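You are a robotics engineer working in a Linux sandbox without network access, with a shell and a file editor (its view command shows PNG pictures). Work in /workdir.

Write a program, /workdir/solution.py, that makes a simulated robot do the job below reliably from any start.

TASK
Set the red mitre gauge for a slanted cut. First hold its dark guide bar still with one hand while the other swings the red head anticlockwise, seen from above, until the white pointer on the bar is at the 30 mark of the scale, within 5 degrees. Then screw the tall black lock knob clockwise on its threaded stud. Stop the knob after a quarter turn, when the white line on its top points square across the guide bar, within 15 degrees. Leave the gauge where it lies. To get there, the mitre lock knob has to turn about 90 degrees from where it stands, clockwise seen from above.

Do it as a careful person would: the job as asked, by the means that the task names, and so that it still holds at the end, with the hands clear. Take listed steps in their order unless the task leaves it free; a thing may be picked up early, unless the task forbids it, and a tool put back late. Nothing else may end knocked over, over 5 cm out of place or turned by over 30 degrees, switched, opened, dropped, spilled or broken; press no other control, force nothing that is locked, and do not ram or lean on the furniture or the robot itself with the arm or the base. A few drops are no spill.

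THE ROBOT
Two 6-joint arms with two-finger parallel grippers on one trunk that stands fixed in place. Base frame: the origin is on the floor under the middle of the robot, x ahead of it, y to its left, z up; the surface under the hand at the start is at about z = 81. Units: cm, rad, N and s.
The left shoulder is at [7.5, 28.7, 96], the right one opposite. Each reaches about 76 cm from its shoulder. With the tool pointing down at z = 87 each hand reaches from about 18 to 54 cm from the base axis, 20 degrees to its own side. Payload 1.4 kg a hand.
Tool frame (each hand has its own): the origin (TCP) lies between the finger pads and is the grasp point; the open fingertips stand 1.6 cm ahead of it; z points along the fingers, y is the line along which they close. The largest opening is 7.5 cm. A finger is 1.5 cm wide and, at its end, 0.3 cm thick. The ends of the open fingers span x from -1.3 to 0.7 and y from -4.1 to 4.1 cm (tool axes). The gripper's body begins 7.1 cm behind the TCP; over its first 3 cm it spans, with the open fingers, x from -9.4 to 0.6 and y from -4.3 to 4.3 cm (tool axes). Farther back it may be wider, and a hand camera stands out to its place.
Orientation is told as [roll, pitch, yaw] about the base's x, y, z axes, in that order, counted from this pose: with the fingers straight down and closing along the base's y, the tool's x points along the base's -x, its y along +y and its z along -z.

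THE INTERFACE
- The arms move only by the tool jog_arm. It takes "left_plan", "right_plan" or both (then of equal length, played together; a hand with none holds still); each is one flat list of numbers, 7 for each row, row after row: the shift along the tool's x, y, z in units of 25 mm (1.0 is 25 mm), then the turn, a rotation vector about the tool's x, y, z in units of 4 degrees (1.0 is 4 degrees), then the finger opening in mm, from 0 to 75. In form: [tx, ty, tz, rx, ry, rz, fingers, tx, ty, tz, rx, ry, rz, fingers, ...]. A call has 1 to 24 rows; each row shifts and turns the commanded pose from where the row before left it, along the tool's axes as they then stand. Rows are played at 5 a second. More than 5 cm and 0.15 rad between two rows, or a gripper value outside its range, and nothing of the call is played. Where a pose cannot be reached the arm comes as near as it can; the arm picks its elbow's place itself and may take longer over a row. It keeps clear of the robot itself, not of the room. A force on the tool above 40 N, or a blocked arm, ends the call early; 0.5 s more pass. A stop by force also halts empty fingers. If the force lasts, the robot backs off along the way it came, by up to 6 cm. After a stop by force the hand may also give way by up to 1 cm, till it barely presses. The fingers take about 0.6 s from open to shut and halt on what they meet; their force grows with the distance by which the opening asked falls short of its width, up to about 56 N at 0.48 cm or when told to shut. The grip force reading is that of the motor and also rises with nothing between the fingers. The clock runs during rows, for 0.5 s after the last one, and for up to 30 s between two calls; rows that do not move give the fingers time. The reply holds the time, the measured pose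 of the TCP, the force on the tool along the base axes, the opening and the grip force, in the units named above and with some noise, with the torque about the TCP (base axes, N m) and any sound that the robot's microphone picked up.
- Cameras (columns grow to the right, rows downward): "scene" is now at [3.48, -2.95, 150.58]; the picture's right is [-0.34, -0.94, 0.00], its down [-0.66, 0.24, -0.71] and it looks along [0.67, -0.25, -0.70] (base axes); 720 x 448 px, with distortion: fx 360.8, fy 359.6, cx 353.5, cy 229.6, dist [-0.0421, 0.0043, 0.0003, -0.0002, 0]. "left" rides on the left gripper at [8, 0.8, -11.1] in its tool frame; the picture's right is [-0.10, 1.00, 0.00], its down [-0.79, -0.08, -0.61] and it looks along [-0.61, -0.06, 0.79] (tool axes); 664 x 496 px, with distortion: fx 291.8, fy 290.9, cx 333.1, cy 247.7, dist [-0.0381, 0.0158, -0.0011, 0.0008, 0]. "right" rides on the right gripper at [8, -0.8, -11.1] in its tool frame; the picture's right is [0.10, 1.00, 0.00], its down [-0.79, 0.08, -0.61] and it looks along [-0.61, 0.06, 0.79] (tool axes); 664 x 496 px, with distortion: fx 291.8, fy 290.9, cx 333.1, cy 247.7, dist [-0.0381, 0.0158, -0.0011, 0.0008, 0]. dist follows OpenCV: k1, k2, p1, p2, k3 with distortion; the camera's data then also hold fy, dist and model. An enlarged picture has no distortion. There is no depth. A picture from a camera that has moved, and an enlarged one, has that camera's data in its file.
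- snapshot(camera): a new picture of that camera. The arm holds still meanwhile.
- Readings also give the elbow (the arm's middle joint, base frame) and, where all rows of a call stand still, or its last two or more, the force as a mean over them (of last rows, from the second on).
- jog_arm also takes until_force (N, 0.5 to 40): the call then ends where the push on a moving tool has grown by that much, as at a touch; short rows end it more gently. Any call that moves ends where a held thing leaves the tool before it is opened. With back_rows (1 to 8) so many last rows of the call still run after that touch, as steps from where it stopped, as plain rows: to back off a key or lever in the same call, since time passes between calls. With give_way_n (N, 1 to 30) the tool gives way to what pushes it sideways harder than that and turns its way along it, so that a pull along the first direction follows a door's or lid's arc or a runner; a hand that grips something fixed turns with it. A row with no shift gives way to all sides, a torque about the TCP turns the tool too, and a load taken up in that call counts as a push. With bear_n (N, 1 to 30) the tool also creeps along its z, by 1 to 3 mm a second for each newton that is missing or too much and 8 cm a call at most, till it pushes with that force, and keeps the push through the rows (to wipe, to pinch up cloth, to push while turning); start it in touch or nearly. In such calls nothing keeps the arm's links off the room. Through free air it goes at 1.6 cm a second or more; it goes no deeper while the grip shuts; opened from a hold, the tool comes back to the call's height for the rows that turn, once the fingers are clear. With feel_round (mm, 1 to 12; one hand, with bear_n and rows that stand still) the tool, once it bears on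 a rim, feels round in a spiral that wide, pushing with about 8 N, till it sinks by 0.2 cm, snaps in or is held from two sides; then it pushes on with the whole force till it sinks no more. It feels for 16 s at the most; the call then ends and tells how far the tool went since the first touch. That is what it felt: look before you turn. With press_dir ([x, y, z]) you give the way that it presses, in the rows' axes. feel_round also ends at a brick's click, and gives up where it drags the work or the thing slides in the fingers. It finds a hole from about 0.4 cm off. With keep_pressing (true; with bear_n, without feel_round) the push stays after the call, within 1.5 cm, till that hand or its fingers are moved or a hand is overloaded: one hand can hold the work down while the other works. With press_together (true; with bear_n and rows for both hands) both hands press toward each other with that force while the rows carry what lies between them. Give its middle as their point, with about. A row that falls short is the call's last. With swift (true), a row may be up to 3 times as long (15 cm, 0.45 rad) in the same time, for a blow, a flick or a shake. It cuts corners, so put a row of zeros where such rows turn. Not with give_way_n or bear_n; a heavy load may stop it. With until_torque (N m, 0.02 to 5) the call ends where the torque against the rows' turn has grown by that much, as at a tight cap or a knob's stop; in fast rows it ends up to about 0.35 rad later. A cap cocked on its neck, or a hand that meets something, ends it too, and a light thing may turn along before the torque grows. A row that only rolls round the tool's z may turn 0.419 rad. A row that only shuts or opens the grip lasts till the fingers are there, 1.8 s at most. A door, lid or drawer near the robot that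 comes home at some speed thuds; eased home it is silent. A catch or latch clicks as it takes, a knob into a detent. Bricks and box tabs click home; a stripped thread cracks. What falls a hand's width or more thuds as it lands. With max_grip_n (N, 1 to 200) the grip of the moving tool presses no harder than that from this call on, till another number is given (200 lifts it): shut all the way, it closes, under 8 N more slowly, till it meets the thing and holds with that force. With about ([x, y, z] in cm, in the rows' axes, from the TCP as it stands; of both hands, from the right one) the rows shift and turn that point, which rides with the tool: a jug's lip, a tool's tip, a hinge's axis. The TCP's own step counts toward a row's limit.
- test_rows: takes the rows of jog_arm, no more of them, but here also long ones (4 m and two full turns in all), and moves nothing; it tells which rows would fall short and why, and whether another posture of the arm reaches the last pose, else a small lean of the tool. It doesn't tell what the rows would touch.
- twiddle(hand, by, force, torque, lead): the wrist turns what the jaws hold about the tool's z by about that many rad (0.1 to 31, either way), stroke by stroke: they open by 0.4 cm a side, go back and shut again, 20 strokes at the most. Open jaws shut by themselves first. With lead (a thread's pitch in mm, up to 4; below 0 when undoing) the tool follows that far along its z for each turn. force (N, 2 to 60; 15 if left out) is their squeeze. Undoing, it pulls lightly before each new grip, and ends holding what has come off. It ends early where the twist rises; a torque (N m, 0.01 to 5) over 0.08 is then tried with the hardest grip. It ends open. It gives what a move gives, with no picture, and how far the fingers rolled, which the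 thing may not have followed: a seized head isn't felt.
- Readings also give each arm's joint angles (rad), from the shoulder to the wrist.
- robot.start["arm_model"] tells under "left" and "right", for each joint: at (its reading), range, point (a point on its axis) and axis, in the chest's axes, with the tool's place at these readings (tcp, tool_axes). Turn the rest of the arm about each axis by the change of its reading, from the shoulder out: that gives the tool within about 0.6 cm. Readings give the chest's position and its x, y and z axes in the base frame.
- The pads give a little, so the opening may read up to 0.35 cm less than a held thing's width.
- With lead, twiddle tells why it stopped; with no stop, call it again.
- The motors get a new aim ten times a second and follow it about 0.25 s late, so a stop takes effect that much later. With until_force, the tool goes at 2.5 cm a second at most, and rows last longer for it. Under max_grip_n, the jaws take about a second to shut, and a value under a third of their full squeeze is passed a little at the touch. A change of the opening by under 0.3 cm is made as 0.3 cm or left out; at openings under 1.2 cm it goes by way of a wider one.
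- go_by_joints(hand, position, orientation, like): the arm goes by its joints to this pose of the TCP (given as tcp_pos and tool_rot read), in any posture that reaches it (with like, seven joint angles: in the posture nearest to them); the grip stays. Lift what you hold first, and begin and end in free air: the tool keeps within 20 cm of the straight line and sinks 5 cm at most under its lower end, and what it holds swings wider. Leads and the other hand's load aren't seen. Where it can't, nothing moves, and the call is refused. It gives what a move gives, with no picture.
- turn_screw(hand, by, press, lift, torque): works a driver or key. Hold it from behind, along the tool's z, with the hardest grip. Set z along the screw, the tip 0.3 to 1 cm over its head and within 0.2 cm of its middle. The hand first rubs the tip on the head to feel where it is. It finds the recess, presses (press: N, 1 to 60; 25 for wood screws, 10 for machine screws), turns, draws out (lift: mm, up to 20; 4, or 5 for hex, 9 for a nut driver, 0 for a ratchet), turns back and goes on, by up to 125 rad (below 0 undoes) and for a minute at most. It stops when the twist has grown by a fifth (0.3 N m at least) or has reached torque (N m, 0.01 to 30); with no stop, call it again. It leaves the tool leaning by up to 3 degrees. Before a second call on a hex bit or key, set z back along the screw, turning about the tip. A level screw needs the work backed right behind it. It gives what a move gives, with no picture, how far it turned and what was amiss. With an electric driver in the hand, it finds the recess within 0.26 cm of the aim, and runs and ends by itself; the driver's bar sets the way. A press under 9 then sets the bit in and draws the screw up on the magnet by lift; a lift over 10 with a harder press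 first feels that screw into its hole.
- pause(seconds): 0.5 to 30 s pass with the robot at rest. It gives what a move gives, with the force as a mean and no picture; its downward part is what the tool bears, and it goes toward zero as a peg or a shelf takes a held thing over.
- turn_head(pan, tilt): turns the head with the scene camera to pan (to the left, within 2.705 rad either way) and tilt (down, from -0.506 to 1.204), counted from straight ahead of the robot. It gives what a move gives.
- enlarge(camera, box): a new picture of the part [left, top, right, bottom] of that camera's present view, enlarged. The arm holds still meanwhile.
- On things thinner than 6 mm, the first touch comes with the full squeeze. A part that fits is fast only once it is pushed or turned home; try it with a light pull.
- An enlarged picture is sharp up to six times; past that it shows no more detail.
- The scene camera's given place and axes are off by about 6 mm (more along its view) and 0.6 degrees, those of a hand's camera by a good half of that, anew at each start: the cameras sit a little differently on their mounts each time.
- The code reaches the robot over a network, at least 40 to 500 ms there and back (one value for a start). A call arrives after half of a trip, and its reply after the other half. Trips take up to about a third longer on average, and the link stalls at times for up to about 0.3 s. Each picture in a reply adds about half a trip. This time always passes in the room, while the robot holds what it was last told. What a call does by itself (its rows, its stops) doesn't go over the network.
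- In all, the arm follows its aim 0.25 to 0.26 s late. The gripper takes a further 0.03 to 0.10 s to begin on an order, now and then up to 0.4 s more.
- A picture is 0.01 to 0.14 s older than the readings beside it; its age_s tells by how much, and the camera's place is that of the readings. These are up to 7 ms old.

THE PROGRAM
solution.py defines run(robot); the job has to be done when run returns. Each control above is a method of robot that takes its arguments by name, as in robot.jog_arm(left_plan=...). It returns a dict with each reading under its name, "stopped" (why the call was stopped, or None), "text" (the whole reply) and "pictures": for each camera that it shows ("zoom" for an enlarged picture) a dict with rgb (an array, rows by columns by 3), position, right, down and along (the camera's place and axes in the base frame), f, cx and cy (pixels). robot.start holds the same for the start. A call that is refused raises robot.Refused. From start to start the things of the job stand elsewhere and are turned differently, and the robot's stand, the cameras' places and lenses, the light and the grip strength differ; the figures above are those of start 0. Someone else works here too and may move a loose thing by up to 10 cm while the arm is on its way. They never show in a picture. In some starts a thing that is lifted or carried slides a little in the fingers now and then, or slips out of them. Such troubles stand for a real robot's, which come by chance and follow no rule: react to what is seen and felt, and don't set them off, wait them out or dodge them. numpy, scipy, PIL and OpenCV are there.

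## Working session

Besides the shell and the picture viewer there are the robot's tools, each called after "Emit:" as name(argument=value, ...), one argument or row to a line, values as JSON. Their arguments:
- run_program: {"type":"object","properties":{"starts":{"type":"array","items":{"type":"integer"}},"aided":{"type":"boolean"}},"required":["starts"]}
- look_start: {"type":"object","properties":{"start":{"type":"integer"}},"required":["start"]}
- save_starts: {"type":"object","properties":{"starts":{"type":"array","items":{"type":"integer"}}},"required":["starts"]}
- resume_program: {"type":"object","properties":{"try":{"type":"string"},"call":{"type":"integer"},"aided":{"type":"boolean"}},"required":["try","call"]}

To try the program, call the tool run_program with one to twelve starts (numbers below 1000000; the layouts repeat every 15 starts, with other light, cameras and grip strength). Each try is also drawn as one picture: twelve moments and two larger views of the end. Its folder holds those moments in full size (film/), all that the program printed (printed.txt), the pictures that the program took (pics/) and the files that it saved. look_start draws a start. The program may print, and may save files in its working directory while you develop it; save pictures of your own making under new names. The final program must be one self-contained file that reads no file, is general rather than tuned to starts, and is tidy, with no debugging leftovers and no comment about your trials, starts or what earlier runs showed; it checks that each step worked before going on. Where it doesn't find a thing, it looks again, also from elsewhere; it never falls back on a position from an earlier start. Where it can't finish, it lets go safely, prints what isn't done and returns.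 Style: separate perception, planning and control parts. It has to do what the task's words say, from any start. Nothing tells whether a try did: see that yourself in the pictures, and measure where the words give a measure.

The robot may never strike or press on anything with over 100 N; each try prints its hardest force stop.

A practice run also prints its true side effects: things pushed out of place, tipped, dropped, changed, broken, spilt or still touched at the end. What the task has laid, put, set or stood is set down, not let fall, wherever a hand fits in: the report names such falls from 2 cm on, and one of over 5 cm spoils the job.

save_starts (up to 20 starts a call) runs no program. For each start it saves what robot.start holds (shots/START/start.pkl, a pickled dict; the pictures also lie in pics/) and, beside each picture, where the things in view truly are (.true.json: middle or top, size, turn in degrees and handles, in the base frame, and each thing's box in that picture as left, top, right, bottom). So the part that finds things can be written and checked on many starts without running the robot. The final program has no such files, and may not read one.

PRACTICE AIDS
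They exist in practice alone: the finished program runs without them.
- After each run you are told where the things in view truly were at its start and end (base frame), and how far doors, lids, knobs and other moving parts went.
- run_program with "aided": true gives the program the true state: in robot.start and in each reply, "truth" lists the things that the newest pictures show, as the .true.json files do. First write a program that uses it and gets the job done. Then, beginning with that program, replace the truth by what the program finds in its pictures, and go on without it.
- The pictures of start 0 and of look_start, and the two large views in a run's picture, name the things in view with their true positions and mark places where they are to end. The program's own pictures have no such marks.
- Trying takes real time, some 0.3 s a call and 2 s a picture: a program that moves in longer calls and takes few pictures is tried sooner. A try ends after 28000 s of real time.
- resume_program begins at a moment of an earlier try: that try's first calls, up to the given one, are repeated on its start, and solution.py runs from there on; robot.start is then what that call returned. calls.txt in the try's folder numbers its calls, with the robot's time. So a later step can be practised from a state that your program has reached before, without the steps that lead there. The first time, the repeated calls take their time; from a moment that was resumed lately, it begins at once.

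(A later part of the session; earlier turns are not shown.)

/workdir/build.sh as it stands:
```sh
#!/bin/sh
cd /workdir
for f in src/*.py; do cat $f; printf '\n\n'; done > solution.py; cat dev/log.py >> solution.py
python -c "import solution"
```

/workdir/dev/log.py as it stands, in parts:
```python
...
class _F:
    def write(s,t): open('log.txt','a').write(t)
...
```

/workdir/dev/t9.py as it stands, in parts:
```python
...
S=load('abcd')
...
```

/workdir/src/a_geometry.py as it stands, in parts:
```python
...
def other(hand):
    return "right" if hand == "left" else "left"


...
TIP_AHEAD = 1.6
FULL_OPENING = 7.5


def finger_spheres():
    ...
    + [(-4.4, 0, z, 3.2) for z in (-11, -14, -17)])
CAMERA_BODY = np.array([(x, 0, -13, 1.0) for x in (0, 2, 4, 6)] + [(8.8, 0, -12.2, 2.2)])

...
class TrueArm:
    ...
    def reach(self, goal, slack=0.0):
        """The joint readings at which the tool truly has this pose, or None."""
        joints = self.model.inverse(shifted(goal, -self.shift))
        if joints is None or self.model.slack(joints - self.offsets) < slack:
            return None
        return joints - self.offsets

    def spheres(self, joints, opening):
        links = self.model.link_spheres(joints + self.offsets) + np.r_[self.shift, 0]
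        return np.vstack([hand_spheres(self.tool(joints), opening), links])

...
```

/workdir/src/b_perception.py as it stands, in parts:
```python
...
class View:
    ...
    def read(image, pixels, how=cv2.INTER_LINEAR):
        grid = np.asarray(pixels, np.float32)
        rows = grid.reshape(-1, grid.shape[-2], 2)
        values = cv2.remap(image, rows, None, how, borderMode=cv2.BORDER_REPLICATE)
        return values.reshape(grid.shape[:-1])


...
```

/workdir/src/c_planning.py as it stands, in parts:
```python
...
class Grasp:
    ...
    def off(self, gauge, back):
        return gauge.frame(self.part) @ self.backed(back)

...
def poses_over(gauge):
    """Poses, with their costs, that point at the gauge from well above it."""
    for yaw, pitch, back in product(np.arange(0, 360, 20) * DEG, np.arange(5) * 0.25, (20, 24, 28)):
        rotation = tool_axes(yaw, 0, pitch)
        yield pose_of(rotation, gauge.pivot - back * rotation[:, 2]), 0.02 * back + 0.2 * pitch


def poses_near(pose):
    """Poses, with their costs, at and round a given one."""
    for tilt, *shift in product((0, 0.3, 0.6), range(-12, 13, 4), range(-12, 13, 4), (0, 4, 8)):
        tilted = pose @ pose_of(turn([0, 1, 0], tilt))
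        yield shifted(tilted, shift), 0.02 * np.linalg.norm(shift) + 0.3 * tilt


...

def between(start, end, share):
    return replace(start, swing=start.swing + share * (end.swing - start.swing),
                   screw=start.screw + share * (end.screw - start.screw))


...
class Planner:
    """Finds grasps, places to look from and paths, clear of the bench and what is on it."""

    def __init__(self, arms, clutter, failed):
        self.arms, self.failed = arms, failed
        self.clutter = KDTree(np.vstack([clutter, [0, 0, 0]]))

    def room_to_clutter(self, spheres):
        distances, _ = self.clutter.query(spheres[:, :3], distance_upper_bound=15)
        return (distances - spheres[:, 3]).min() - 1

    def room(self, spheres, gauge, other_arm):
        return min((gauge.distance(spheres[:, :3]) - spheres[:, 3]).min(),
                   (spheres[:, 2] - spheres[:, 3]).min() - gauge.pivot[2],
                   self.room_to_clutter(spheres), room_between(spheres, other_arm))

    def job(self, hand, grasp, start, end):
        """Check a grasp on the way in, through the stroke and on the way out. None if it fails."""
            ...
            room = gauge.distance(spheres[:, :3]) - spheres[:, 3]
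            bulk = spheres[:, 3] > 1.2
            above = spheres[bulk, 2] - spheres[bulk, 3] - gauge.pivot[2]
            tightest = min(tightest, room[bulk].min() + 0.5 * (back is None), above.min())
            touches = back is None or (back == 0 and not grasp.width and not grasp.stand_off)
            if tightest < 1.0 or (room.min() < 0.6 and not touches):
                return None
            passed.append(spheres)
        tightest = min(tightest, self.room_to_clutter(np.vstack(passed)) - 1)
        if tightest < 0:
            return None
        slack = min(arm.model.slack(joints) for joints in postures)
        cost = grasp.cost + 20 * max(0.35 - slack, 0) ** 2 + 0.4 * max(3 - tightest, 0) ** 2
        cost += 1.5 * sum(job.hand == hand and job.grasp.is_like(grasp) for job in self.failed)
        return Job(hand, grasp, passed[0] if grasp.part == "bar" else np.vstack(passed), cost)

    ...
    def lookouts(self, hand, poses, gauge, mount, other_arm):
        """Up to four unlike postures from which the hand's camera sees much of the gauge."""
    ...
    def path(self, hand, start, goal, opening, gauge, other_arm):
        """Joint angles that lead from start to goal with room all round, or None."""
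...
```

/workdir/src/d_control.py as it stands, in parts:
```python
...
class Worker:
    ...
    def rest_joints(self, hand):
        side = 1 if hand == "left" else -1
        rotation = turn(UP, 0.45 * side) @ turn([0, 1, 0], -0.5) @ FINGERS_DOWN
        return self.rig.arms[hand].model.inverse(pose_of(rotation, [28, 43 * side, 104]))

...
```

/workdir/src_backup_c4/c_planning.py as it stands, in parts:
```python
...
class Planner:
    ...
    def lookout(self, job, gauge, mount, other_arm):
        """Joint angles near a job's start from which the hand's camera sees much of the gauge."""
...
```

```bash
cd /workdir && cat dev/p2.py | head -20; cat dev/t11.py; nproc
```

```text
def patch(path, pairs):
    s = open(path).read()
    for a, b in pairs:
        if isinstance(a, tuple):
            a = s[s.index(a[0]):s.index(a[1])]
        assert s.count(a) == 1, (path, s.count(a), a)
        s = s.replace(a, b)
    open(path, 'w').write(s)

patch('src/a_geometry.py', [
('''        self.last_seen = self.model.home
''', '''        self.last_seen, self.is_known = self.model.home, False
'''),
('''        self.last_seen = joints
''', '''        self.last_seen, self.is_known = joints, True
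'''),
])

patch('src/c_planning.py', [
('''TRAVEL_GAP = 4.0     # the least room round an arm on its way
import sys,time; sys.path.insert(0,'/workdir/dev')
from t9 import *
from dataclasses import replace
exec(open('/workdir/dev/log.py').read().split('def desc')[1].join(['def desc','']))
OFF={0:(0,0),1:(0,0),2:(0,0),3:(0,-5),4:(0,-20),5:(0,-10),6:(5,0),7:(0,0),8:(0,-10),9:(5,-5),10:(0,0),11:(10,0),12:(0,-10),13:(0,-10),14:(5,-20)}
RUN={(0,0):'010_start0',(0,-5):'011_start3',(0,-20):'010_start4',(0,-10):'011_start5',(5,0):'011_start6',(10,0):'011_start11',(5,-20):'010_start14',(5,-5):'011_start6'}
cache={}
def sim(off,g,verbose=False):
    if off not in cache: cache[off]=world(RUN[off])
    w,p,v,_,c=cache[off]; arms=w.rig.arms
    P=S.Planner(arms,c,[]); out=[]
    rest={h:w.rest_joints(h) for h in S.HANDS}
    for st in (S.SWUNG,S.LOCKED):
        n=0
        while abs(st.error(g))>0.55*st.tolerance:
            goal,hold,work=P.step(st,g) or (None,)*3; n+=1
            if goal is None: out.append(f'{st.part}:NONE@{np.degrees(getattr(g,st.angle)):.0f}'); return out
            if verbose: print('   ',st.part,np.degrees([goal.swing,goal.screw]),desc(hold),'|',desc(work),'room',round(S.room_between(hold.spheres,work.spheres),1))
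            for job,oth,g2 in ((hold,arms[work.hand].spheres(rest[work.hand],7.5),goal),(work,hold.spheres,goal)):
                if job.grasp is None: out.append('unheld'); continue
                h=job.hand; lk=P.lookout(job,g,w.rig.mounts[h],oth); hv=arms[h].reach(job.grasp.off(g,S.HOVER)); hv2=arms[h].reach(job.grasp.off(g2,S.HOVER))
                for nm,a,b,gg,op in (('look',rest[h],lk,g,7.5),('hover',lk,hv,g,job.grasp.opening),('back',hv2,rest[h],g2,job.grasp.opening)):
                    if P.path(h,a,b,op,gg,oth) is None: out.append(f'NOPATH {st.part} {h} {nm}')
            g=goal; cost=hold.cost+work.cost
        out.append(f'{st.part}:{n}({cost:.1f})')
    return out
if __name__=='__main__':
    if sys.argv[1]=='real':
        for i in map(int,sys.argv[2:]):
            p,y=truth(i); t=time.time(); print(i,p[:2],np.degrees(y).round(),sim(OFF[i],S.Gauge(S.pose_of(S.turn(S.UP,y),p)),True),f'{time.time()-t:.0f}s',flush=True)
    else:
        rng=np.random.default_rng(int(sys.argv[2])); k=0
        while k<int(sys.argv[3]):
            off=list(RUN)[rng.integers(7)]; p=np.r_[rng.uniform(48,59),rng.normal(1,5)+off[1],81]; y=rng.uniform(65,290)*S.DEG
            if p[0]>59.5: continue
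            g=S.Gauge(S.pose_of(S.turn(S.UP,y),p))
            if off not in cache: cache[off]=world(RUN[off])
            c=cache[off][4]; c=c[(c[:,0]<74)&(c[:,2]>82.5)]
            if g.distance(c).min()<1.5: continue
            k+=1; t=time.time(); print(off,p[:2].round(1),np.degrees(y).round(),sim(off,g),f'{time.time()-t:.0f}s',flush=True)
2
```

```bash
cd /workdir && cat src/b_perception.py
```

```text
# ======================================================================================
# Perception
# ======================================================================================

def camera_pose(picture):
    axes = np.array([picture["right"], picture["down"], picture["along"]], float).T
    return pose_of(Rotation.from_matrix(axes).as_matrix(), picture["position"])


def morph(mask, how, size):
    return cv2.morphologyEx(mask.astype(np.uint8), how, np.ones((size, size)))


class View:
    """A picture with its camera, and the part of it that the robot may hide."""

    def __init__(self, picture, camera=None):
        camera = camera_pose(picture) if camera is None else camera
        self.centre, self.axes = camera[:3, 3], camera[:3, :3].T
        self.focal = np.array([picture["f"], picture.get("fy", picture["f"])], float)
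        self.middle = np.array([picture["cx"], picture["cy"]], float)
        self.lens = np.array(picture.get("dist", np.zeros(5)), float)
        rgb = cv2.GaussianBlur(np.asarray(picture["rgb"], np.float32), (0, 0), 0.8)
        red, green, blue = cv2.split(rgb)
        self.light = np.log(rgb.mean(2) + 12)
        self.redness = (red - green - 0.5 * np.maximum(green - blue, 0)) / (red + green + 20)
        self.blueness = (blue - red) / (blue + red + 20)
        self.size = np.array(self.light.shape[::-1])
        self.hidden = np.zeros(self.light.shape, np.uint8)

    def depth(self, points):
        return (points - self.centre) @ self.axes[2]

    def project(self, points):
        local = (points - self.centre) @ self.axes.T
        flat = local[..., :2] / np.maximum(local[..., 2:], 0.5)
        x, y = flat[..., 0], flat[..., 1]
        square = np.minimum(x * x + y * y, 3.0)
        k1, k2, p1, p2, k3 = self.lens
        radial = 1 + square * (k1 + square * (k2 + square * k3))
        bent = np.stack([x * radial + 2 * p1 * x * y + p2 * (square + 2 * x * x),
                         y * radial + 2 * p2 * x * y + p1 * (square + 2 * y * y)], -1)
        return bent * self.focal + self.middle

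    def on_level(self, pixel, height):
        """The point at a height that a pixel shows, leaving out the lens's slight distortion."""
        ray = np.r_[(np.asarray(pixel) - self.middle) / self.focal, 1.0] @ self.axes
        return self.centre + ray * (height - self.centre[2]) / min(ray[2], -1e-3)

    def box_round(self, point, radius):
        middle, half = self.project(point), radius * self.focal[0] / self.depth(point)
        return np.clip(np.r_[middle - half, middle + half], 0, np.tile(self.size - 1, 2)).tolist()

    def hide(self, spheres, margin):
        around = Rotation.create_group("I").apply([0.3, 0.5, 0.81])
        for *centre, radius in spheres:
            surface = centre + (radius + margin) * around
            surface = surface[self.depth(surface) > 1.0]
            if len(surface) > 2:
                corners = np.clip(self.project(surface), -5000, 5000).astype(np.int32)
                cv2.fillConvexPoly(self.hidden, cv2.convexHull(corners), 1)

    def shows(self, pixels):
        inside = ((pixels >= 2) & (pixels < self.size - 2)).all(-1)
        return inside & (self.read(self.hidden, pixels, cv2.INTER_NEAREST) == 0)

    @staticmethod
    def read(image, pixels, how=cv2.INTER_LINEAR):
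        grid = np.asarray(pixels, np.float32)
        rows = grid.reshape(-1, grid.shape[-2], 2)
        values = cv2.remap(image, rows, None, how, borderMode=cv2.BORDER_REPLICATE)
        return values.reshape(grid.shape[:-1])


def first_hit(gauge, eye, targets):
    """Along the rays from the eye (0) through the targets (1): where each meets the gauge,
    and in what colour. The fence's knobs are modelled only roughly and give the colour -1."""
    reach, colour = np.full(len(targets), np.inf), np.full(len(targets), BENCH)
    for solid in SOLIDS + FENCE_KNOBS:
        to_local = np.linalg.inv(gauge.frame(solid.part))
        origin = place(to_local, eye)
        rate = (place(to_local, targets) - origin) @ solid.normals.T
        rate[np.abs(rate) < 1e-9] = 1e-9
        crossing = (solid.offsets - solid.normals @ origin) / rate
        entries = np.where(rate < 0, crossing, -np.inf)
        entry, leave = entries.max(1), np.where(rate > 0, crossing, np.inf).min(1)
        hit = (entry < leave) & (entry > 0) & (entry < reach)
        reach[hit] = entry[hit]
        colour[hit] = -1 if solid in FENCE_KNOBS else solid.colours[entries.argmax(1)[hit]]
    return reach, colour


class Outline:
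    """Points along the gauge's edges and white lines, each in the frame of its part."""
    SPACING = 0.4

    def __init__(self):
        pieces = [(solid.part, a, b, False) for solid in SOLIDS for a, b in solid.edges()]
        pieces += [(part, a, b, True) for part, a, b in WHITE_LINES]
        rows = []
        for part, a, b, is_line in pieces:
            count = 4 if is_line else max(1, round(np.linalg.norm(b - a) / self.SPACING))
            rows += [(part, a + (b - a) * (k + 0.5) / count, unit(b - a), is_line)
                     for k in range(count)]
        self.parts, self.points, self.directions, self.is_line = map(np.array, zip(*rows))

    def placed(self, gauge, chosen, along=0.0):
        local = self.points[chosen] + along * self.directions[chosen]
        points = np.empty_like(local)
        for part in ("bar", "head", "knob"):
            on_part = self.parts[chosen] == part
            points[on_part] = place(gauge.frame(part), local[on_part])
        return points


OUTLINE = Outline()
BRIGHTNESS_RANK = np.array([1, 1, 2, 1, 0])   # of BENCH, RED, METAL, BAR and BLACK


def visible_edges(view, gauge):
    """The outline's points that should show: their numbers, pixels, normals in the picture,
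    the colours behind and ahead of them along the normal, and the pixels per cm there."""
    every = np.arange(len(OUTLINE.points))
    points = OUTLINE.placed(gauge, every)
    tangent = OUTLINE.placed(gauge, every, 0.1) - points
    sight = points - view.centre
    across = unit(np.cross(tangent, sight))
    pixels = view.project(points)
    along = unit(view.project(points + tangent) - pixels)
    normals = np.c_[-along[:, 1], along[:, 0]]
    across *= np.sign(((view.project(points + 0.1 * across) - pixels) * normals).sum(1))[:, None]
    reach_behind, behind = first_hit(gauge, view.centre, points - 0.1 * across)
    reach_ahead, ahead = first_hit(gauge, view.centre, points + 0.1 * across)
    covered = (1 - np.minimum(reach_behind, reach_ahead)) * np.linalg.norm(sight, axis=1) > 0.4
    good = (~covered & view.shows(pixels) & (view.depth(points) > 3) & (behind >= 0) & (ahead >= 0)
            & (OUTLINE.is_line | (behind != ahead)))
    behind[OUTLINE.is_line] = ahead[OUTLINE.is_line] = WHITE
    scale = view.focal[0] / view.depth(points)
    return every[good], pixels[good], normals[good], behind[good], ahead[good], scale[good]


def match_edges(view, pixels, normals, behind, ahead, scale, radius):
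    """Search along each normal for the expected edge: its offset in pixels and its strength."""
    span = np.maximum(radius * scale, 3.0)
    offsets = span[:, None] * np.linspace(-1, 1, 25)
    centres = pixels[:, None] + offsets[..., None] * normals[:, None]
    is_line = behind == WHITE
    half = np.where(is_line, np.maximum(0.16 * scale, 2.0), np.maximum(span / 9, 1.3))
    step = (half[:, None] * normals)[:, None]
    side = (0.13 * scale[:, None] * np.c_[normals[:, 1], -normals[:, 0]])[:, None]

    def smooth(image, at):
        return sum(view.read(image, at + k * side) for k in (-1, 0, 1)) / 3

    def rise(image):
        return smooth(image, centres + step) - smooth(image, centres - step)

    lighter = rise(view.light)
    response = np.zeros_like(offsets)
    red = (behind == RED) | (ahead == RED)
    rank = np.sign(BRIGHTNESS_RANK[np.minimum(ahead, BLACK)]
                   - BRIGHTNESS_RANK[np.minimum(behind, BLACK)])
    response[red] = (rise(view.redness) * np.where(ahead == RED, 1, -1)[:, None] / 0.12)[red]
    plain = ~red & (rank != 0)
    response[plain] = (lighter * rank[:, None] / 0.35)[plain]
    faint = ~red & (rank == 0)
    bluer = rise(view.blueness) * np.where(ahead == BAR, 1, -1)[:, None]
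    response[faint] = (bluer / 0.09 + np.abs(lighter) / 0.7)[faint]
    ridge = view.read(view.light, centres) - np.maximum(view.read(view.light, centres + step),
                                                        view.read(view.light, centres - step))
    response[is_line] = ridge[is_line] / 0.15
    response *= view.shows(centres)
    best = (response * np.exp(-0.7 * (offsets / span[:, None]) ** 2)).argmax(1).clip(1, 23)
    rows = np.arange(len(best))
    before, peak, after = (response[rows, best + k] for k in (-1, 0, 1))
    fraction = 0.5 * (before - after) / np.minimum(before - 2 * peak + after, -1e-6)
    return offsets[rows, best] + fraction.clip(-1, 1) * span / 12, peak


@dataclass(frozen=True)
class Fit:
    """A gauge fitted to a picture."""
    gauge: Gauge
    matched: int            # edge points that lie where the model has them
    share: float            # their share of those that should show
    on_bar: int             # those of them that are on the bar
    covariance: np.ndarray  # of the shift, the turn and the swing


def refine(view, gauge, centre, spread, radii=(1.2, 0.9, 0.6, 0.4, 0.3, 0.2, 0.15), first=None):
    """Fit the gauge's edges to the picture. The unknowns are a shift, a turn about centre and
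    the swing; spread tells how far each may lie from the given gauge."""
    def varied(change):
        motion = shifted(about(centre, from_rotvec(change[3:6])), change[:3])
        return replace(gauge.moved(motion), swing=gauge.swing + change[6])

    change = np.zeros(7) if first is None else np.array(first, float)
    prior = np.diag(1 / np.asarray(spread, float) ** 2)
    for radius in radii:
        chosen, pixels, normals, behind, ahead, scale = visible_edges(view, varied(change))
        if len(chosen) < 15:
            return None
        offset, strength = match_edges(view, pixels, normals, behind, ahead, scale, radius)
        slope = np.stack([((view.project(OUTLINE.placed(varied(change + 1e-4 * step), chosen))
                            - pixels) * normals).sum(1) / 1e-4 for step in np.eye(7)], 1)
        trust = np.clip(strength - 0.2, 0, 1) / (0.06 * scale + 0.8) ** 2 / 2
        update = np.zeros(7)
        for tolerance in (0.6, 0.4, 0.3, 0.25, 0.25):
            miss = offset - slope @ update
            weight = trust / (1 + (miss / np.maximum(tolerance * radius * scale, 0.7)) ** 2) ** 2
            information = slope.T @ (weight[:, None] * slope) + prior
            update = np.linalg.solve(information, slope.T @ (weight * offset) - prior @ change)
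        change = change + update
    found = (np.abs(offset - slope @ update) < np.maximum(0.08 * scale, 1.3)) & (strength > 0.35)
    return Fit(varied(change), int(found.sum()), found.mean(),
               int((found & (OUTLINE.parts[chosen] == "bar")).sum()), np.linalg.inv(information))


def surface_points():
    """Spots on the head that are red, that are bright, and that lie just off the red."""
    def level(outline, height):
        return np.c_[outline, np.full(len(outline), height)]

    def row(x, first, last, count, height):
        return np.linspace((x, first, height), (x, last, height), count)

    red = np.vstack([level(arc(8.2, 100, 260, 22), DISC_TOP),
                     level(arc(6.8, 105, 255, 14), DISC_TOP), row(0, -8.3, 8.3, 22, UPRIGHT_TOP)])
    bright = row(1.7, -18, 16, 40, FENCE_TOP)
    off = np.vstack([level(arc(10.2, 95, 265, 22), 1.3), row(1.9, -9, 9, 12, FENCE_TOP),
                     row(-0.2, 10, 12, 4, UPRIGHT_TOP), row(-0.2, -12, -10, 4, UPRIGHT_TOP)])
    return red, bright, off


def rough_head(view, pivot, reach, yaws):
    """Try the head at places round a pivot and at these yaws: the best score, pivot and yaw."""
    red, bright, off = surface_points()
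    is_red = np.clip((view.redness - 0.1) / 0.08, 0, 1) * 2 - 1
    brightness = np.clip((view.light - np.median(view.light) - 0.15) / 0.45, 0, 1)
    is_bright = np.where(is_red < 0, brightness, 0) * 2 - 1
    clues = [(red, 0.5 * is_red), (bright, 0.25 * is_bright), (off, -0.25 * is_red)]
    steps = np.arange(-reach, reach + 0.01, 0.6)
    pivots = pivot + np.array([(x, y, 0) for x in steps for y in steps])
    best = (-np.inf, pivot, 0.0)
    for yaw in yaws:
        score = 0
        for spots, worth in clues:
            pixels = view.project(pivots[:, None] + spots @ turn(UP, yaw).T)
            score = score + (view.read(worth, pixels) * view.shows(pixels)).mean(1)
        if score.max() > best[0]:
            best = (score.max(), pivots[score.argmax()], yaw)
    return best


def search_heads(view):
    """Places and yaws of red things that look like the head, the likeliest first."""
    red = morph(view.redness > 0.15, cv2.MORPH_CLOSE, 5)
    _, _, stats, middles = cv2.connectedComponentsWithStats(red)
    found, yaws = [], np.arange(0, 360, 6) * DEG
    for k in 1 + np.argsort(-stats[1:, cv2.CC_STAT_AREA])[:10]:
        spot = view.on_level(middles[k], BENCH_Z + 2.5)
        area = stats[k, cv2.CC_STAT_AREA] * (view.depth(spot) / view.focal[0]) ** 2
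        if area > 12 and np.hypot(*spot[:2]) < 110:
            found.append(rough_head(view, np.r_[spot[:2], BENCH_Z], 7.2, yaws))
    return sorted((head for head in found if head[0] > 0.35), key=lambda head: -head[0])


def read_knob(view, gauge):
    """The knob's turn from the white line on its top, or None where that doesn't show."""
    top = place(gauge.pose, KNOB_AT + KNOB_TOP * UP)
    rim = top + np.c_[arc(1.3, 0, 315, 8), np.zeros(8)]
    if not view.shows(view.project(rim)).all():
        return None
    turns = np.arange(-180, 180, 2) * DEG
    outward = np.c_[-np.cos(turns), np.sin(turns), 0 * turns] @ gauge.pose[:3, :3].T
    sideways = np.cross(outward, UP)
    stations = np.linspace(0.15, 1.05, 9)
    lines = top + outward[:, None] * stations[:, None]
    shifts = np.array(list(product(np.linspace(-0.3, 0.3, 11), np.linspace(-0.3, 0.3, 11), [0])))
    tried = shifts[:, None, None] + lines
    middle, left, right = (view.read(view.light, view.project(tried + k * sideways[:, None]))
                           for k in (0, 0.28, -0.28))
    contrast = middle - np.maximum(left, right)
    score = 0.6 * contrast.mean(2) + 0.4 * contrast.min(2) - 0.5 * (shifts ** 2).sum(1)[:, None]
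    shift, best = np.unravel_index(score.argmax(), score.shape)
    others = np.abs(wrap(turns - turns[best])) > 45 * DEG
    if score.max() < 0.15 or score[:, others].max() > 0.7 * score.max():
        return None
    across = np.linspace(-0.3, 0.3, 21)
    band = tried[shift, best][:, None] + across[:, None] * sideways[best]
    profiles = np.exp(view.read(view.light, view.project(band)))
    weights = np.maximum(profiles - profiles.mean(1, keepdims=True), 1e-6)
    return turns[best] + np.polyfit(stations, weights @ across / weights.sum(1), 1)[0]


def best_fit(fits, least_share):
    fit = max(filter(None, fits), key=lambda fit: fit.matched, default=None)
    LOG(*(['rejected', fit.matched, fit.share] if fit and fit.share <= least_share else []))
    return fit if fit and fit.share > least_share else None


def read_gauge(view, pivot, heading):
    """The whole gauge from a close view of the head camera and the head's rough place, or None."""
    guesses = [Gauge(pose_of(turn(UP, heading - swing), pivot), swing)
               for swing in np.arange(0, 46, 5) * DEG]
    spread = [5, 5, 0.8, 0.01, 0.01, 0.3, 0.3]
    fit = best_fit([refine(view, guess, pivot, spread) for guess in guesses], 0.6)
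    screw = read_knob(view, fit.gauge) if fit and fit.on_bar > 50 else None
    LOG('survey', fit and (fit.gauge.pivot, np.degrees([fit.gauge.yaw, fit.gauge.swing]), fit.matched, fit.on_bar, round(fit.share, 2)), screw and np.degrees(screw))
    if screw is None:
        return None
    return Gauge(pose_of(turn(UP, fit.gauge.yaw), fit.gauge.pivot), fit.gauge.swing, screw)


def locate(view, gauge, centre):
    """Fit a gauge of known swing whose place is known well. None if it isn't there."""
    spread = [0.5, 0.5, 0.5, 0.02, 0.02, 0.03, 0.01]
    return best_fit([refine(view, gauge, centre, spread, (0.6, 0.4, 0.3, 0.2, 0.15))], 0.55)


def seek(view, gauge, centre):
    """Fit a gauge of known swing that may lie some centimetres off, any way. None if it fails."""
    heading, firsts = gauge.yaw + gauge.swing, [np.zeros(7)]
    yaws = heading + np.arange(-12, 13, 3) * DEG
    for rise in np.arange(-6, 6.1, 1.5):
        _, pivot, yaw = rough_head(view, gauge.pivot + rise * UP, 7.2, yaws)
        shift = pivot + turn(UP, yaw - heading) @ (centre - gauge.pivot) - centre
        firsts.append(np.r_[shift, 0, 0, yaw - heading, 0])
    spread = [2, 2, 2, 0.08, 0.08, 0.1, 0.01]
    return best_fit([refine(view, gauge, centre, spread, first=first) for first in firsts], 0.6)


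def read_swing(view, gauge, centre, doubt):
    """Fit a gauge whose place is known to about doubt and whose swing is known roughly.
    None if the view tells little."""
    spread = np.r_[doubt * np.array([1, 1, 0.6, 0.02, 0.02, 0.05]), 0.2]
    fit = best_fit([refine(view, replace(gauge, swing=gauge.swing + more), centre, spread)
                    for more in np.array([-10, -5, 0, 5]) * DEG], 0.6)
    return fit if fit and fit.matched > 50 and fit.covariance[6, 6] < (1.5 * DEG) ** 2 else None


def has_moved(view, gauge):
    """Whether the head camera shows the gauge gone from its place; not if it shows too little."""
    if len(visible_edges(view, gauge)[0]) < 120:
        LOG('moved? too little')
        return False
    fit = locate(view, gauge, gauge.pivot)
    LOG('moved?', fit and (fit.gauge.pivot - gauge.pivot, np.degrees(wrap(fit.gauge.yaw - gauge.yaw)).round(1), fit.matched, round(fit.share, 2)))
    return fit is None or fit.gauge.shift_from(gauge) > 0.8


# The edges of a fully open finger that its camera sees, in the tool frame: from, to, samples.
FINGER_EDGES = [
    ((0.88, 3.75, 1.30), (0.52, 4.57, -1.16), 14),
    ((0.52, 4.57, -1.16), (0.59, 5.42, -3.41), 14),
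    ((0.59, 5.42, -3.41), (0.65, 6.00, -4.98), 6),
    ((-0.29, 3.67, 1.48), (-4.51, 3.93, -3.02), 24),
    ((0.79, 3.91, -0.87), (0.87, 4.10, -5.52), 10),
    ((0.87, 4.10, -5.52), (-1.54, 4.16, -5.47), 8),
]


def true_mount(pictures, mount):
    """A hand camera's pose in the tool frame, corrected by where the open fingers show."""
    points = np.vstack([np.linspace(a, b, 2 * n + 1)[1::2] for a, b, n in FINGER_EDGES])
    ahead = points + np.vstack([[0.01 * np.subtract(b, a)] * n for a, b, n in FINGER_EDGES])
    points, ahead = (np.vstack([side, side * [1, -1, 1]]) for side in (points, ahead))
    views = [View(picture, mount) for picture in pictures]
    along = unit(views[0].project(ahead) - views[0].project(points))
    normal = 1.2 * np.c_[-along[:, 1], along[:, 0]]

    def rise(image, pixels):
        return sum(View.read(image, pixels + normal + k * along)
                   - View.read(image, pixels - normal + k * along) for k in (-2, 0, 2)) / 3

    shift = np.zeros(3)
    for half, count in ((1.2, 17), (0.2, 11)):
        shifts = shift + np.array(list(product(np.linspace(-half, half, count), repeat=3)))
        pixels = views[0].project(points - shifts[:, None])
        edge = np.array([np.hypot(rise(view.light, pixels) / 0.12,
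                                  rise(view.blueness, pixels) / 0.035) for view in views])
        shift = shifts[((edge / (1 + edge)).mean((0, 2)) - 0.02 * (shifts ** 2).sum(1)).argmax()]
    return shifted(mount, shift)


def find_clutter(view, gauge):
    """Points that fill the other things on the bench. Wide, pale things are boards that lie flat.
    The rest is taken as tall as the picture allows, and may overhang toward the camera."""
    steps = np.arange(28, 92, 2), np.arange(-70, 71, 2), gauge.pivot[2] + np.arange(14)
    columns = np.stack(np.meshgrid(*steps, indexing="ij"), -1)
    pixels = view.project(columns)
    bench = pixels[:, :, 0]
    light, redness, blueness = (cv2.medianBlur(image, 5) - np.median(view.read(image, bench))
                                for image in (view.light, view.redness, view.blueness))
    unlike = (light > 0.5) | (light < -0.7) | (np.abs(redness) > 0.045) | (np.abs(blueness) > 0.09)
    covered = morph(morph(unlike, cv2.MORPH_OPEN, 3), cv2.MORPH_CLOSE, 7) | view.hidden
    off_bench = view.read(covered, bench, cv2.INTER_NEAREST).mean(1) > 0.75
    covered &= morph(morph(covered, cv2.MORPH_OPEN, 13), cv2.MORPH_DILATE, 21)
    for solid in SOLIDS:
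        corners = place(gauge.frame(solid.part), [end for edge in solid.edges() for end in edge])
        hull = cv2.convexHull(view.project(corners).astype(np.int32))
        cv2.fillConvexPoly(covered, hull, 0)
        cv2.polylines(covered, [hull], True, 0, 9)
    pale = (light > 0.6) & (view.hidden == 0)
    boards = morph(morph(pale, cv2.MORPH_ERODE, 25), cv2.MORPH_DILATE, 45)
    filled = view.read(covered, pixels, cv2.INTER_NEAREST) > 0
    filled[:, :, 4:] &= view.read(boards, pixels[:, :, 4:], cv2.INTER_NEAREST) == 0
    filled = np.logical_and.accumulate(filled, 2)
    filled[off_bench] = filled[:, :, 0] = False
    tall = columns[:, :, 7:][filled[:, :, 7:]]
    return np.vstack([columns[filled], tall + 2.5 * unit((view.centre - tall) * [1, 1, 0])])
```

```bash
cd /workdir && cp -r src src_backup_c5 && cat > dev/patch.py <<'E'
def patch(path, pairs):
    s = open(path).read()
    for a, b in pairs:
        if isinstance(a, tuple):
            a = s[s.index(a[0]):s.index(a[1])]
        assert s.count(a) == 1, (path, s.count(a), a)
        s = s.replace(a, b)
    open(path, 'w').write(s)
E
python3 - <<'E'
import sys; sys.path.insert(0,'dev')
from patch import patch
patch('src/a_geometry.py', [
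('''FULL_OPENING = 7.5
''','''FULL_OPENING = 7.5
DECK_FRONT, DECK_TOP = 17.0, 84.5   # of the plate on the robot that carries both arms
'''),
('[(8.8, 0, -12.2, 2.2)]','[(8.8, 0, -12.2, 2.8)]'),
])
patch('src/c_planning.py', [
('''def between(start, end, share):''','''def room_to_deck(spheres):
    """How far a hand is from the deck. The arm's links, which are thicker, are left out."""
    x, _, z, radius = spheres[spheres[:, 3] < 3.5].T
    return (np.hypot(np.maximum(x - DECK_FRONT, 0), np.maximum(z - DECK_TOP, 0)) - radius).min()


def between(start, end, share):'''),
('''    """Finds grasps, places to look from and paths, clear of the bench and what is on it."""''',
 '''    """Finds grasps, places to look from and paths, clear of the robot and the room."""'''),
('''    def room_to_clutter(self, spheres):
        distances, _ = self.clutter.query(spheres[:, :3], distance_upper_bound=15)
        return (distances - spheres[:, 3]).min() - 1
''','''    def room_to_obstacles(self, spheres):
        distances, _ = self.clutter.query(spheres[:, :3], distance_upper_bound=15)
        return min((distances - spheres[:, 3]).min(), room_to_deck(spheres)) - 1
'''),
('''                   self.room_to_clutter(spheres), room_between''','''                   self.room_to_obstacles(spheres), room_between'''),
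('self.room_to_clutter(np.vstack(passed))','self.room_to_obstacles(np.vstack(passed))'),
])
patch('dev/t11.py', [
("""lk=P.lookout(job,g,w.rig.mounts[h],oth); hv=arms[h].reach(job.grasp.off(g,S.HOVER));""",
 """hv=arms[h].reach(job.grasp.off(g,S.HOVER)); lk=(P.lookouts(h,S.poses_near(job.grasp.off(g,S.HOVER)),g,w.rig.mounts[h],oth) or [hv])[0];"""),
("""    rest={h:w.rest_joints(h) for h in S.HANDS}
""","""    rest={h:w.rest_joints(h) for h in S.HANDS}
    for h in S.HANDS:
        arms[h].is_known=False; oth=arms[S.other(h)].spheres(rest[S.other(h)],7.5)
        lks=P.lookouts(h,S.poses_over(g),g,w.rig.mounts[h],oth)
        if not lks: out.append(f'NOCAL {h}')
        elif P.path(h,rest[h],lks[0],7.5,g,oth) is None: out.append(f'NOCALPATH {h}')
        arms[h].is_known=True
"""),
])
E
cat dev/t9.py | head -30
(python3 dev/t11.py real 0 1 2 3 4 5 6 7 > dev/o1.txt 2>&1 &) ; timeout 560 python3 dev/t11.py real 8 9 10 11 12 13 14 > dev/o2.txt 2>&1; sleep 15; cat dev/o1.txt dev/o2.txt
```

```text
import sys,time; sys.path.insert(0,'/workdir/dev')
from common import *
S=load('abcd')
class Fake:
    def __init__(s,i): s.start=pickle.load(open(f'/workdir/shots/{i}/start.pkl','rb'))
def world(run):
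    i=int(run.split('start')[1]); w=S.Worker(Fake(i))
    p=pic(sorted(glob.glob(f'/workdir/runs/{run}/pics/*_scene.png'))[1]); v=S.View(p)
    for h in S.HANDS: v.hide(w.rig.arms[h].spheres(w.rest_joints(h),7.5),1.0)
    H=S.search_heads(v); g=S.Gauge(S.pose_of(S.turn(S.UP,H[0][2]),H[0][1]))
    return w,p,v,g,S.find_clutter(v,g)
if __name__=='__main__':
    ims=[]
    for run in sys.argv[1:]:
        w,p,v,g,c=world(run); im=draw(S,p,v,None,1)
        for q in c:
            a,b=v.project(np.array([[q[0],q[1],81],q])).astype(int); cv2.circle(im,tuple(map(int,a)),1,(0,int(255-(q[2]-82)*21),255),-1)
        ims.append(im)
    sheet(ims,2,'/workdir/dev/a.png')
    head [15.  0.] r at[14.8  0.1  1.7] yaw180 p0.60 l0.10 sl0.10 c0.61 | l at[-2.  -7.5  4.8] yaw140 p0.75 l-0.20 sl0.77 c2.51 room 4.5
    head [30.  0.] r at[14.8  0.1  1.7] yaw180 p0.60 l0.10 sl0.10 c0.61 | l at[-1.7 -7.6  4.8] yaw140 p0.60 l-0.40 sl0.71 c1.73 room 3.8
    knob [30. 30.] l at[14.8 -0.1  1.7] yaw180 p0.75 l-0.20 sl0.20 c2.12 | r at[0.3 0.6 8.2] yaw-112 p1.05 l-0.10 sl0.10 c1.60 room 4.6
    knob [30. 50.] r at[14.8  0.1  1.8] yaw180 p0.60 l0.20 sl0.20 c1.36 | l at[ 0.7 -0.2  8.3] yaw158 p1.05 l0.20 sl0.20 c3.99 room 4.2
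    knob [30. 70.] l at[14.8 -0.1  1.8] yaw180 p0.60 l-0.20 sl0.20 c1.36 | r at[-0.3  0.6  8. ] yaw-67 p1.05 l0.00 sl0.00 c1.29 room 5.2
    knob [30. 80.] l at[14.8 -0.1  1.6] yaw180 p0.75 l-0.10 sl0.10 c1.43 | r at[-0.3  0.6  8. ] yaw-67 p1.05 l0.00 sl1.05 c1.32 room 3.5
    knob [30. 90.] r at[14.8  0.1  1.7] yaw180 p0.60 l0.10 sl0.10 c0.61 | l at[0.6 0.3 8.2] yaw-158 p1.05 l0.10 sl1.05 c2.90 room 4.4
0 [57.6 -0.2] 176.0 ['head:2(2.3)', 'knob:5(3.5)'] 57s
    head [30.  0.] l at[14.6 -0.   1.6] yaw180 p0.45 l0.00 sl0.00 c0.22 | r at[-1.6 -7.9  4.9] yaw-120 p0.45 l0.20 sl0.49 c1.97 room 2.9
    knob [30. 90.] l at[14.6 -0.   1.6] yaw180 p0.45 l0.00 sl0.00 c0.22 | r at[-0.4  0.2  8.5] yaw-22 p0.60 l-0.10 sl0.10 c1.05 room 6.1
1 [41.8  2. ] 134.0 ['head:1(2.2)', 'knob:1(1.3)'] 19s
    head [15.  0.] l at[14.8 -0.   1.6] yaw180 p0.60 l0.00 sl0.00 c0.36 | r at[-1.6 -7.9  4.8] yaw-100 p0.60 l0.20 sl0.63 c1.30 room 6.0
    head [30.  0.] l at[14.8 -0.   1.6] yaw180 p0.60 l0.00 sl0.00 c0.36 | r at[-1.4 -7.5  4.9] yaw-120 p0.45 l0.40 sl0.59 c2.10 room 5.6
    knob [30. 90.] l at[14.6 -0.   1.6] yaw180 p0.45 l0.00 sl0.00 c0.20 | r at[-0.3  0.2  8.5] yaw-22 p0.45 l-0.10 sl0.46 c0.56 room 6.8
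2 [41.4  4. ] 125.0 ['head:2(2.5)', 'knob:1(0.8)'] 25s
    head [30.  0.] r at[14.5 -0.   1.7] yaw180 p0.30 l0.00 sl0.00 c0.20 | l at[-1.8 -7.4  4.9] yaw-60 p0.45 l0.40 sl0.00 c0.61 room 3.7
    knob [30. 90.] r at[14.5 -0.   1.7] yaw180 p0.30 l0.00 sl0.00 c0.20 | l at[-0.1 -0.3  8.3] yaw68 p0.45 l0.00 sl0.00 c0.23 room 6.7
3 [ 36.8 -11.1] -76.0 ['head:1(0.8)', 'knob:1(0.4)'] 15s
    head [30.  0.] r at[14.5  0.1  1.8] yaw180 p0.30 l0.10 sl0.10 c0.44 | l at[-1.4 -8.   4.8] yaw160 p-0.00 l-0.40 sl0.00 c0.58 room 4.6
    knob [30. 45.] r at[14.5 -0.   1.7] yaw180 p0.30 l0.00 sl0.00 c0.23 | l at[ 0.2 -0.6  8.1] yaw112 p0.90 l0.00 sl0.00 c0.84 room 5.4
    knob [30. 90.] r at[14.5 -0.   1.7] yaw180 p0.30 l0.00 sl0.00 c0.23 | l at[ 0.6 -0.2  8.1] yaw158 p0.90 l0.00 sl0.00 c0.84 room 5.4
4 [ 38.6 -20.8] -148.0 ['head:1(1.0)', 'knob:2(1.1)'] 16s
    head [30.  0.] r at[14.8 -0.   1.6] yaw180 p0.60 l0.00 sl0.00 c0.36 | l at[-1.6 -8.   4.9] yaw100 p0.45 l-0.40 sl0.59 c1.01 room 5.4
    knob [30. 45.] r at[14.6 -0.   1.6] yaw180 p0.45 l0.00 sl0.00 c0.20 | l at[ 0.3 -0.6  8.3] yaw112 p0.90 l0.10 sl0.90 c2.68 room 5.8
    knob [30. 90.] r at[14.6 -0.   1.6] yaw180 p0.45 l0.00 sl0.00 c0.20 | l at[ 0.6 -0.2  8.3] yaw158 p0.90 l0.10 sl0.90 c2.68 room 5.8
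5 [59.  -5.4] -127.0 ['head:1(1.4)', 'knob:2(2.9)'] 12s
    head [30.  0.] l at[14.8 -0.   1.6] yaw180 p0.60 l0.00 sl0.00 c0.36 | r at[-1.4 -7.5  4.9] yaw-100 p0.30 l0.20 sl0.00 c0.52 room 4.6
    knob [30. 90.] l at[14.6 -0.   1.6] yaw180 p0.45 l0.00 sl0.00 c0.20 | r at[-0.2  0.1  8.4] yaw-22 p0.30 l0.00 sl0.00 c0.13 room 6.8
8 [ 41.1 -10.7] 100.0 ['head:1(0.9)', 'knob:1(0.3)'] 18s
    head [30.  0.] r at[10.6  0.1  1.8] yaw-0 p-0.15 l-0.10 sl0.10 c0.28 | l at[-1.8 -7.6  4.8] yaw140 p0.60 l-0.20 sl0.63 c1.53 room 2.6
    knob [30. 45.] l at[14.5  0.1  1.8] yaw180 p0.30 l0.10 sl0.10 c0.37 | r at[-0.1  0.3  8.3] yaw-67 p0.45 l0.00 sl0.00 c0.32 room 5.3
    knob [30. 90.] l at[14.5  0.1  1.8] yaw180 p0.30 l0.10 sl0.10 c0.37 | r at[-0.3  0.1  8.3] yaw-22 p0.45 l0.00 sl0.00 c0.32 room 5.3
9 [42.2 -2.7] 149.0 ['head:1(1.8)', 'knob:2(0.7)'] 33s
    head [30.  0.] r at[14.5 -0.   1.7] yaw180 p0.30 l0.00 sl0.00 c0.09 | l at[-1.8 -8.   4.9] yaw160 p-0.30 l-0.40 sl0.00 c0.58 room 5.2
    knob [30. 45.] r at[14.5 -0.   1.7] yaw180 p0.30 l0.00 sl0.00 c0.17 | l at[ 0.2 -0.4  8.3] yaw112 p0.60 l0.00 sl0.60 c0.56 room 6.2
    knob [30. 90.] r at[14.5 -0.   1.7] yaw180 p0.30 l0.00 sl0.00 c0.17 | l at[ 0.4 -0.2  8.3] yaw158 p0.60 l0.00 sl0.60 c0.56 room 6.2
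10 [53.4 -2.2] -119.0 ['head:1(0.7)', 'knob:2(0.7)'] 18s
    head [30.  0.] l at[14.4  0.1  1.8] yaw-0 p-0.15 l-0.10 sl0.10 c0.37 | r at[-1.9 -7.3  4.8] yaw-60 p0.60 l0.40 sl0.71 c1.04 room 6.1
    knob [30. 90.] l at[14.5  0.1  1.8] yaw180 p0.30 l0.10 sl0.10 c0.45 | r at[-0.3 -0.1  8.3] yaw23 p0.45 l0.00 sl0.45 c0.37 room 6.7
11 [46.6 -1.1] 69.0 ['head:1(1.4)', 'knob:1(0.8)'] 11s
    head [30.  0.] r at[14.8 -0.   1.6] yaw180 p0.60 l0.00 sl0.00 c0.36 | l at[-1.5 -8.1  4.9] yaw140 p0.15 l-0.40 sl0.00 c0.43 room 5.6
    knob [30. 45.] r at[14.5 -0.   1.7] yaw180 p0.30 l0.00 sl0.00 c0.17 | l at[ 0.2 -0.5  8.2] yaw112 p0.75 l0.00 sl0.75 c0.77 room 5.6
    knob [30. 90.] r at[14.5 -0.   1.7] yaw180 p0.30 l0.00 sl0.00 c0.17 | l at[ 0.5 -0.2  8.2] yaw158 p0.75 l0.00 sl0.75 c0.77 room 5.6
12 [ 48.7 -11.2] -135.0 ['head:1(0.8)', 'knob:2(0.9)'] 16s
    head [30.  0.] l at[14.5 -0.   1.7] yaw180 p0.30 l0.00 sl0.00 c0.09 | r at[-1.6 -7.5  4.9] yaw-120 p0.15 l0.40 sl0.00 c1.26 room 3.9
    knob [30. 90.] l at[12.8 -0.1  1.8] yaw180 p0.45 l-0.10 sl0.10 c0.94 | r at[-0.2  0.2  8.5] yaw-22 p0.30 l-0.10 sl0.10 c0.38 room 4.3
13 [ 37. -13.] 130.0 ['head:1(1.4)', 'knob:1(1.3)'] 17s
    head [30.  0.] r at[12.3 -0.2  1.9] yaw-0 p0.30 l0.20 sl0.20 c1.35 | l at[-2.1 -7.8  4.6] yaw-0 p0.90 l0.40 sl0.96 c1.49 room 3.0
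    knob [30. 45.] r at[10.6 -0.2  1.9] yaw-0 p-0.15 l0.20 sl0.20 c1.46 | l at[-0.3 -0.7  8. ] yaw68 p1.20 l-0.10 sl0.10 c2.66 room 3.0
    knob [30. 90.] r at[10.6 -0.2  1.9] yaw-0 p-0.15 l0.20 sl0.20 c1.46 | l at[ 0.3 -0.7  8. ] yaw112 p1.20 l-0.10 sl0.10 c2.66 room 3.0
14 [ 57.6 -17.2] -86.0 ['head:1(2.8)', 'knob:2(4.1)'] 16s
```

```bash
cd /workdir && sleep 20; tail -n 9 dev/o1.txt; grep -h "^plan" runs/019_start120/log.txt runs/019_start126/log.txt runs/019_start127/log.txt
```

```text
    knob [30. 90.] r at[14.5 -0.   1.7] yaw180 p0.30 l0.00 sl0.00 c0.23 | l at[ 0.6 -0.2  8.1] yaw158 p0.90 l0.00 sl0.00 c0.84 room 5.4
4 [ 38.6 -20.8] -148.0 ['head:1(1.0)', 'knob:2(1.1)'] 16s
    head [30.  0.] r at[14.8 -0.   1.6] yaw180 p0.60 l0.00 sl0.00 c0.36 | l at[-1.6 -8.   4.9] yaw100 p0.45 l-0.40 sl0.59 c1.01 room 5.4
    knob [30. 45.] r at[14.6 -0.   1.6] yaw180 p0.45 l0.00 sl0.00 c0.20 | l at[ 0.3 -0.6  8.3] yaw112 p0.90 l0.10 sl0.90 c2.68 room 5.8
    knob [30. 90.] r at[14.6 -0.   1.6] yaw180 p0.45 l0.00 sl0.00 c0.20 | l at[ 0.6 -0.2  8.3] yaw158 p0.90 l0.10 sl0.90 c2.68 room 5.8
5 [59.  -5.4] -127.0 ['head:1(1.4)', 'knob:2(2.9)'] 12s
    head [30.  0.] r at[14.8 -0.   1.6] yaw180 p0.60 l0.00 sl0.00 c0.36 | l at[-1.7 -8.2  4.9] yaw60 p0.45 l-0.20 sl0.00 c0.45 room 5.0
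    knob [30. 90.] r at[14.5 -0.   1.7] yaw180 p0.30 l0.00 sl0.00 c0.17 | l at[ 0.1 -0.2  8.4] yaw112 p0.30 l0.00 sl0.00 c0.10 room 5.6
6 [40.4 14.6] -88.0 ['head:1(0.8)', 'knob:1(0.3)'] 19s
plan head [14.99  0.68] r at[14.8 -0.   1.5] yaw180 p0.75 l0.00 sl0.00 c0.79 | l at[-2.  -7.5  4.8] yaw140 p0.75 l-0.20 sl0.77 c2.43 room 5.2
plan head [30.   0.2] r at[14.8  0.1  1.7] yaw180 p0.60 l0.10 sl0.10 c0.61 | l at[-1.7 -7.6  4.8] yaw140 p0.60 l-0.40 sl0.71 c1.71 room 3.8
plan knob [29.62 29.84] l at[14.8 -0.1  1.7] yaw180 p0.75 l-0.20 sl0.20 c1.70 | r at[0.3 0.6 8.2] yaw-112 p1.05 l-0.10 sl0.10 c1.52 room 4.5
plan knob [29.88 51.13] r at[14.8  0.1  1.7] yaw180 p0.60 l0.10 sl0.10 c0.61 | l at[ 0.7 -0.3  8. ] yaw158 p1.20 l0.10 sl0.10 c2.85 room 4.3
plan knob [29.71 72.1 ] l at[14.8 -0.1  1.6] yaw180 p0.75 l-0.10 sl0.10 c0.98 | r at[-0.3  0.6  8. ] yaw-67 p1.05 l0.00 sl0.00 c1.14 room 5.0
plan knob [29.78 90.  ] r at[14.8  0.1  1.6] yaw180 p0.75 l0.10 sl0.10 c0.98 | l at[0.5 0.3 8.4] yaw-158 p0.90 l0.20 sl0.92 c2.75 room 4.1
plan head [30.    0.03] r at[14.8 -0.   1.6] yaw180 p0.60 l0.00 sl0.00 c0.36 | l at[-1.7 -8.2  4.9] yaw60 p0.45 l-0.20 sl0.00 c0.45 room 4.9
plan head [30.    0.27] r at[14.6 -0.   1.6] yaw180 p0.45 l0.00 sl0.00 c0.20 | l at[-1.7 -7.9  4.9] yaw140 p-0.15 l-0.40 sl0.00 c0.37 room 6.3
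plan knob [29.52 90.  ] r at[14.5 -0.   1.7] yaw180 p0.30 l0.00 sl0.00 c0.16 | l at[ 0.1 -0.2  8.4] yaw112 p0.30 l0.00 sl0.00 c0.10 room 5.5
plan head [30.   -0.05] r at[12.6  0.2  1.9] yaw-0 p-0.15 l-0.20 sl0.20 c1.09 | l at[-2.  -7.7  4.8] yaw140 p0.60 l0.00 sl0.60 c2.06 room 2.8
plan knob [29.51 44.98] l at[14.6 -0.   1.6] yaw180 p0.45 l0.00 sl0.00 c0.20 | r at[-0.2  0.5  8.4] yaw-67 p0.75 l-0.10 sl0.10 c0.86 room 5.6
plan knob [29.42 90.  ] l at[14.6 -0.   1.6] yaw180 p0.45 l0.00 sl0.00 c0.20 | r at[-0.4  0.2  8.3] yaw-22 p0.60 l0.00 sl0.60 c0.66 room 6.3
```

```bash
cd /workdir && tail -n 4 dev/o1.txt; (timeout 570 python3 dev/t11.py rand 5 14 > dev/o3.txt 2>&1 &) ; timeout 570 python3 dev/t11.py rand 6 14 > dev/o4.txt 2>&1; sleep 5; cat dev/o3.txt dev/o4.txt; ./build.sh
```

```text
5 [59.  -5.4] -127.0 ['head:1(1.4)', 'knob:2(2.9)'] 12s
    head [30.  0.] r at[14.8 -0.   1.6] yaw180 p0.60 l0.00 sl0.00 c0.36 | l at[-1.7 -8.2  4.9] yaw60 p0.45 l-0.20 sl0.00 c0.45 room 5.0
    knob [30. 90.] r at[14.5 -0.   1.7] yaw180 p0.30 l0.00 sl0.00 c0.17 | l at[ 0.1 -0.2  8.4] yaw112 p0.30 l0.00 sl0.00 c0.10 room 5.6
6 [40.4 14.6] -88.0 ['head:1(0.8)', 'knob:1(0.3)'] 19s
(5, 0) [56.9 -0.2] 129.0 ['head:1(7.7)', 'knob:2(1.2)'] 20s
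(10, 0) [48.6  1.5] 157.0 ['head:1(2.8)', 'knob:2(1.2)'] 24s
(0, 0) [48.5  9.2] 212.0 ['head:1(0.8)', 'knob:2(0.8)'] 25s
(0, 0) [50.6 -3.8] 284.0 ['head:1(3.0)', 'knob:1(8.1)'] 16s
(0, -5) [57.3 -4.4] 176.0 ['head:2(2.6)', 'knob:5(3.4)'] 58s
(5, -20) [ 57.7 -21.9] 218.0 ['head:1(3.2)', 'unheld', 'knob:1(15.0)'] 8s
(0, -5) [ 57.6 -12.2] 266.0 ['head:1(9.4)', 'knob:2(10.0)'] 18s
(5, -20) [ 48.2 -25.4] 65.0 ['head:2(17.6)', 'unheld', 'knob:1(14.1)'] 30s
(5, -20) [ 53.5 -20.5] 111.0 ['head:2(2.2)', 'knob:2(0.7)'] 28s
(0, -10) [ 56.9 -15.8] 99.0 ['head:2(9.2)', 'knob:2(2.1)'] 28s
(0, -20) [ 55.7 -13.1] 245.0 ['head:1(1.2)', 'knob:2(2.0)'] 12s
(0, -10) [ 51.8 -21.8] 149.0 ['head:1(2.6)', 'knob:1(3.7)'] 23s
(0, -10) [58.9 -9.7] 217.0 ['head:1(1.8)', 'knob:4(4.9)'] 19s
(10, 0) [55.5  8.5] 77.0 ['head:1(14.6)', 'knob:2(2.9)'] 11s
(0, -20) [ 57.4 -18.1] 285.0 ['head:2(4.2)', 'knob:2(5.1)'] 15s
(5, 0) [56.6 -1.9] 112.0 ['head:1(7.8)', 'knob:2(0.8)'] 14s
(10, 0) [57.3 10. ] 206.0 ['head:1(1.4)', 'knob:3(1.6)'] 24s
(10, 0) [50.  -3.1] 236.0 ['head:1(0.5)', 'knob:2(0.7)'] 19s
(0, 0) [53.9 -7. ] 260.0 ['head:1(8.5)', 'knob:2(8.6)'] 21s
(0, -5) [52.8  2. ] 137.0 ['head:1(7.7)', 'knob:2(0.9)'] 21s
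(0, 0) [52.6  2. ] 167.0 ['head:1(3.3)', 'knob:3(2.7)'] 36s
(5, 0) [58.7 -1.6] 266.0 ['head:1(4.3)', 'knob:2(4.6)'] 18s
(0, -10) [52. -6.] 263.0 ['head:1(1.1)', 'knob:1(1.2)'] 11s
(0, -20) [ 57.5 -20.8] 266.0 ['head:2(2.7)', 'knob:4(4.8)'] 29s
(0, 0) [48.7  9.7] 239.0 ['head:1(0.5)', 'knob:1(1.4)'] 16s
```

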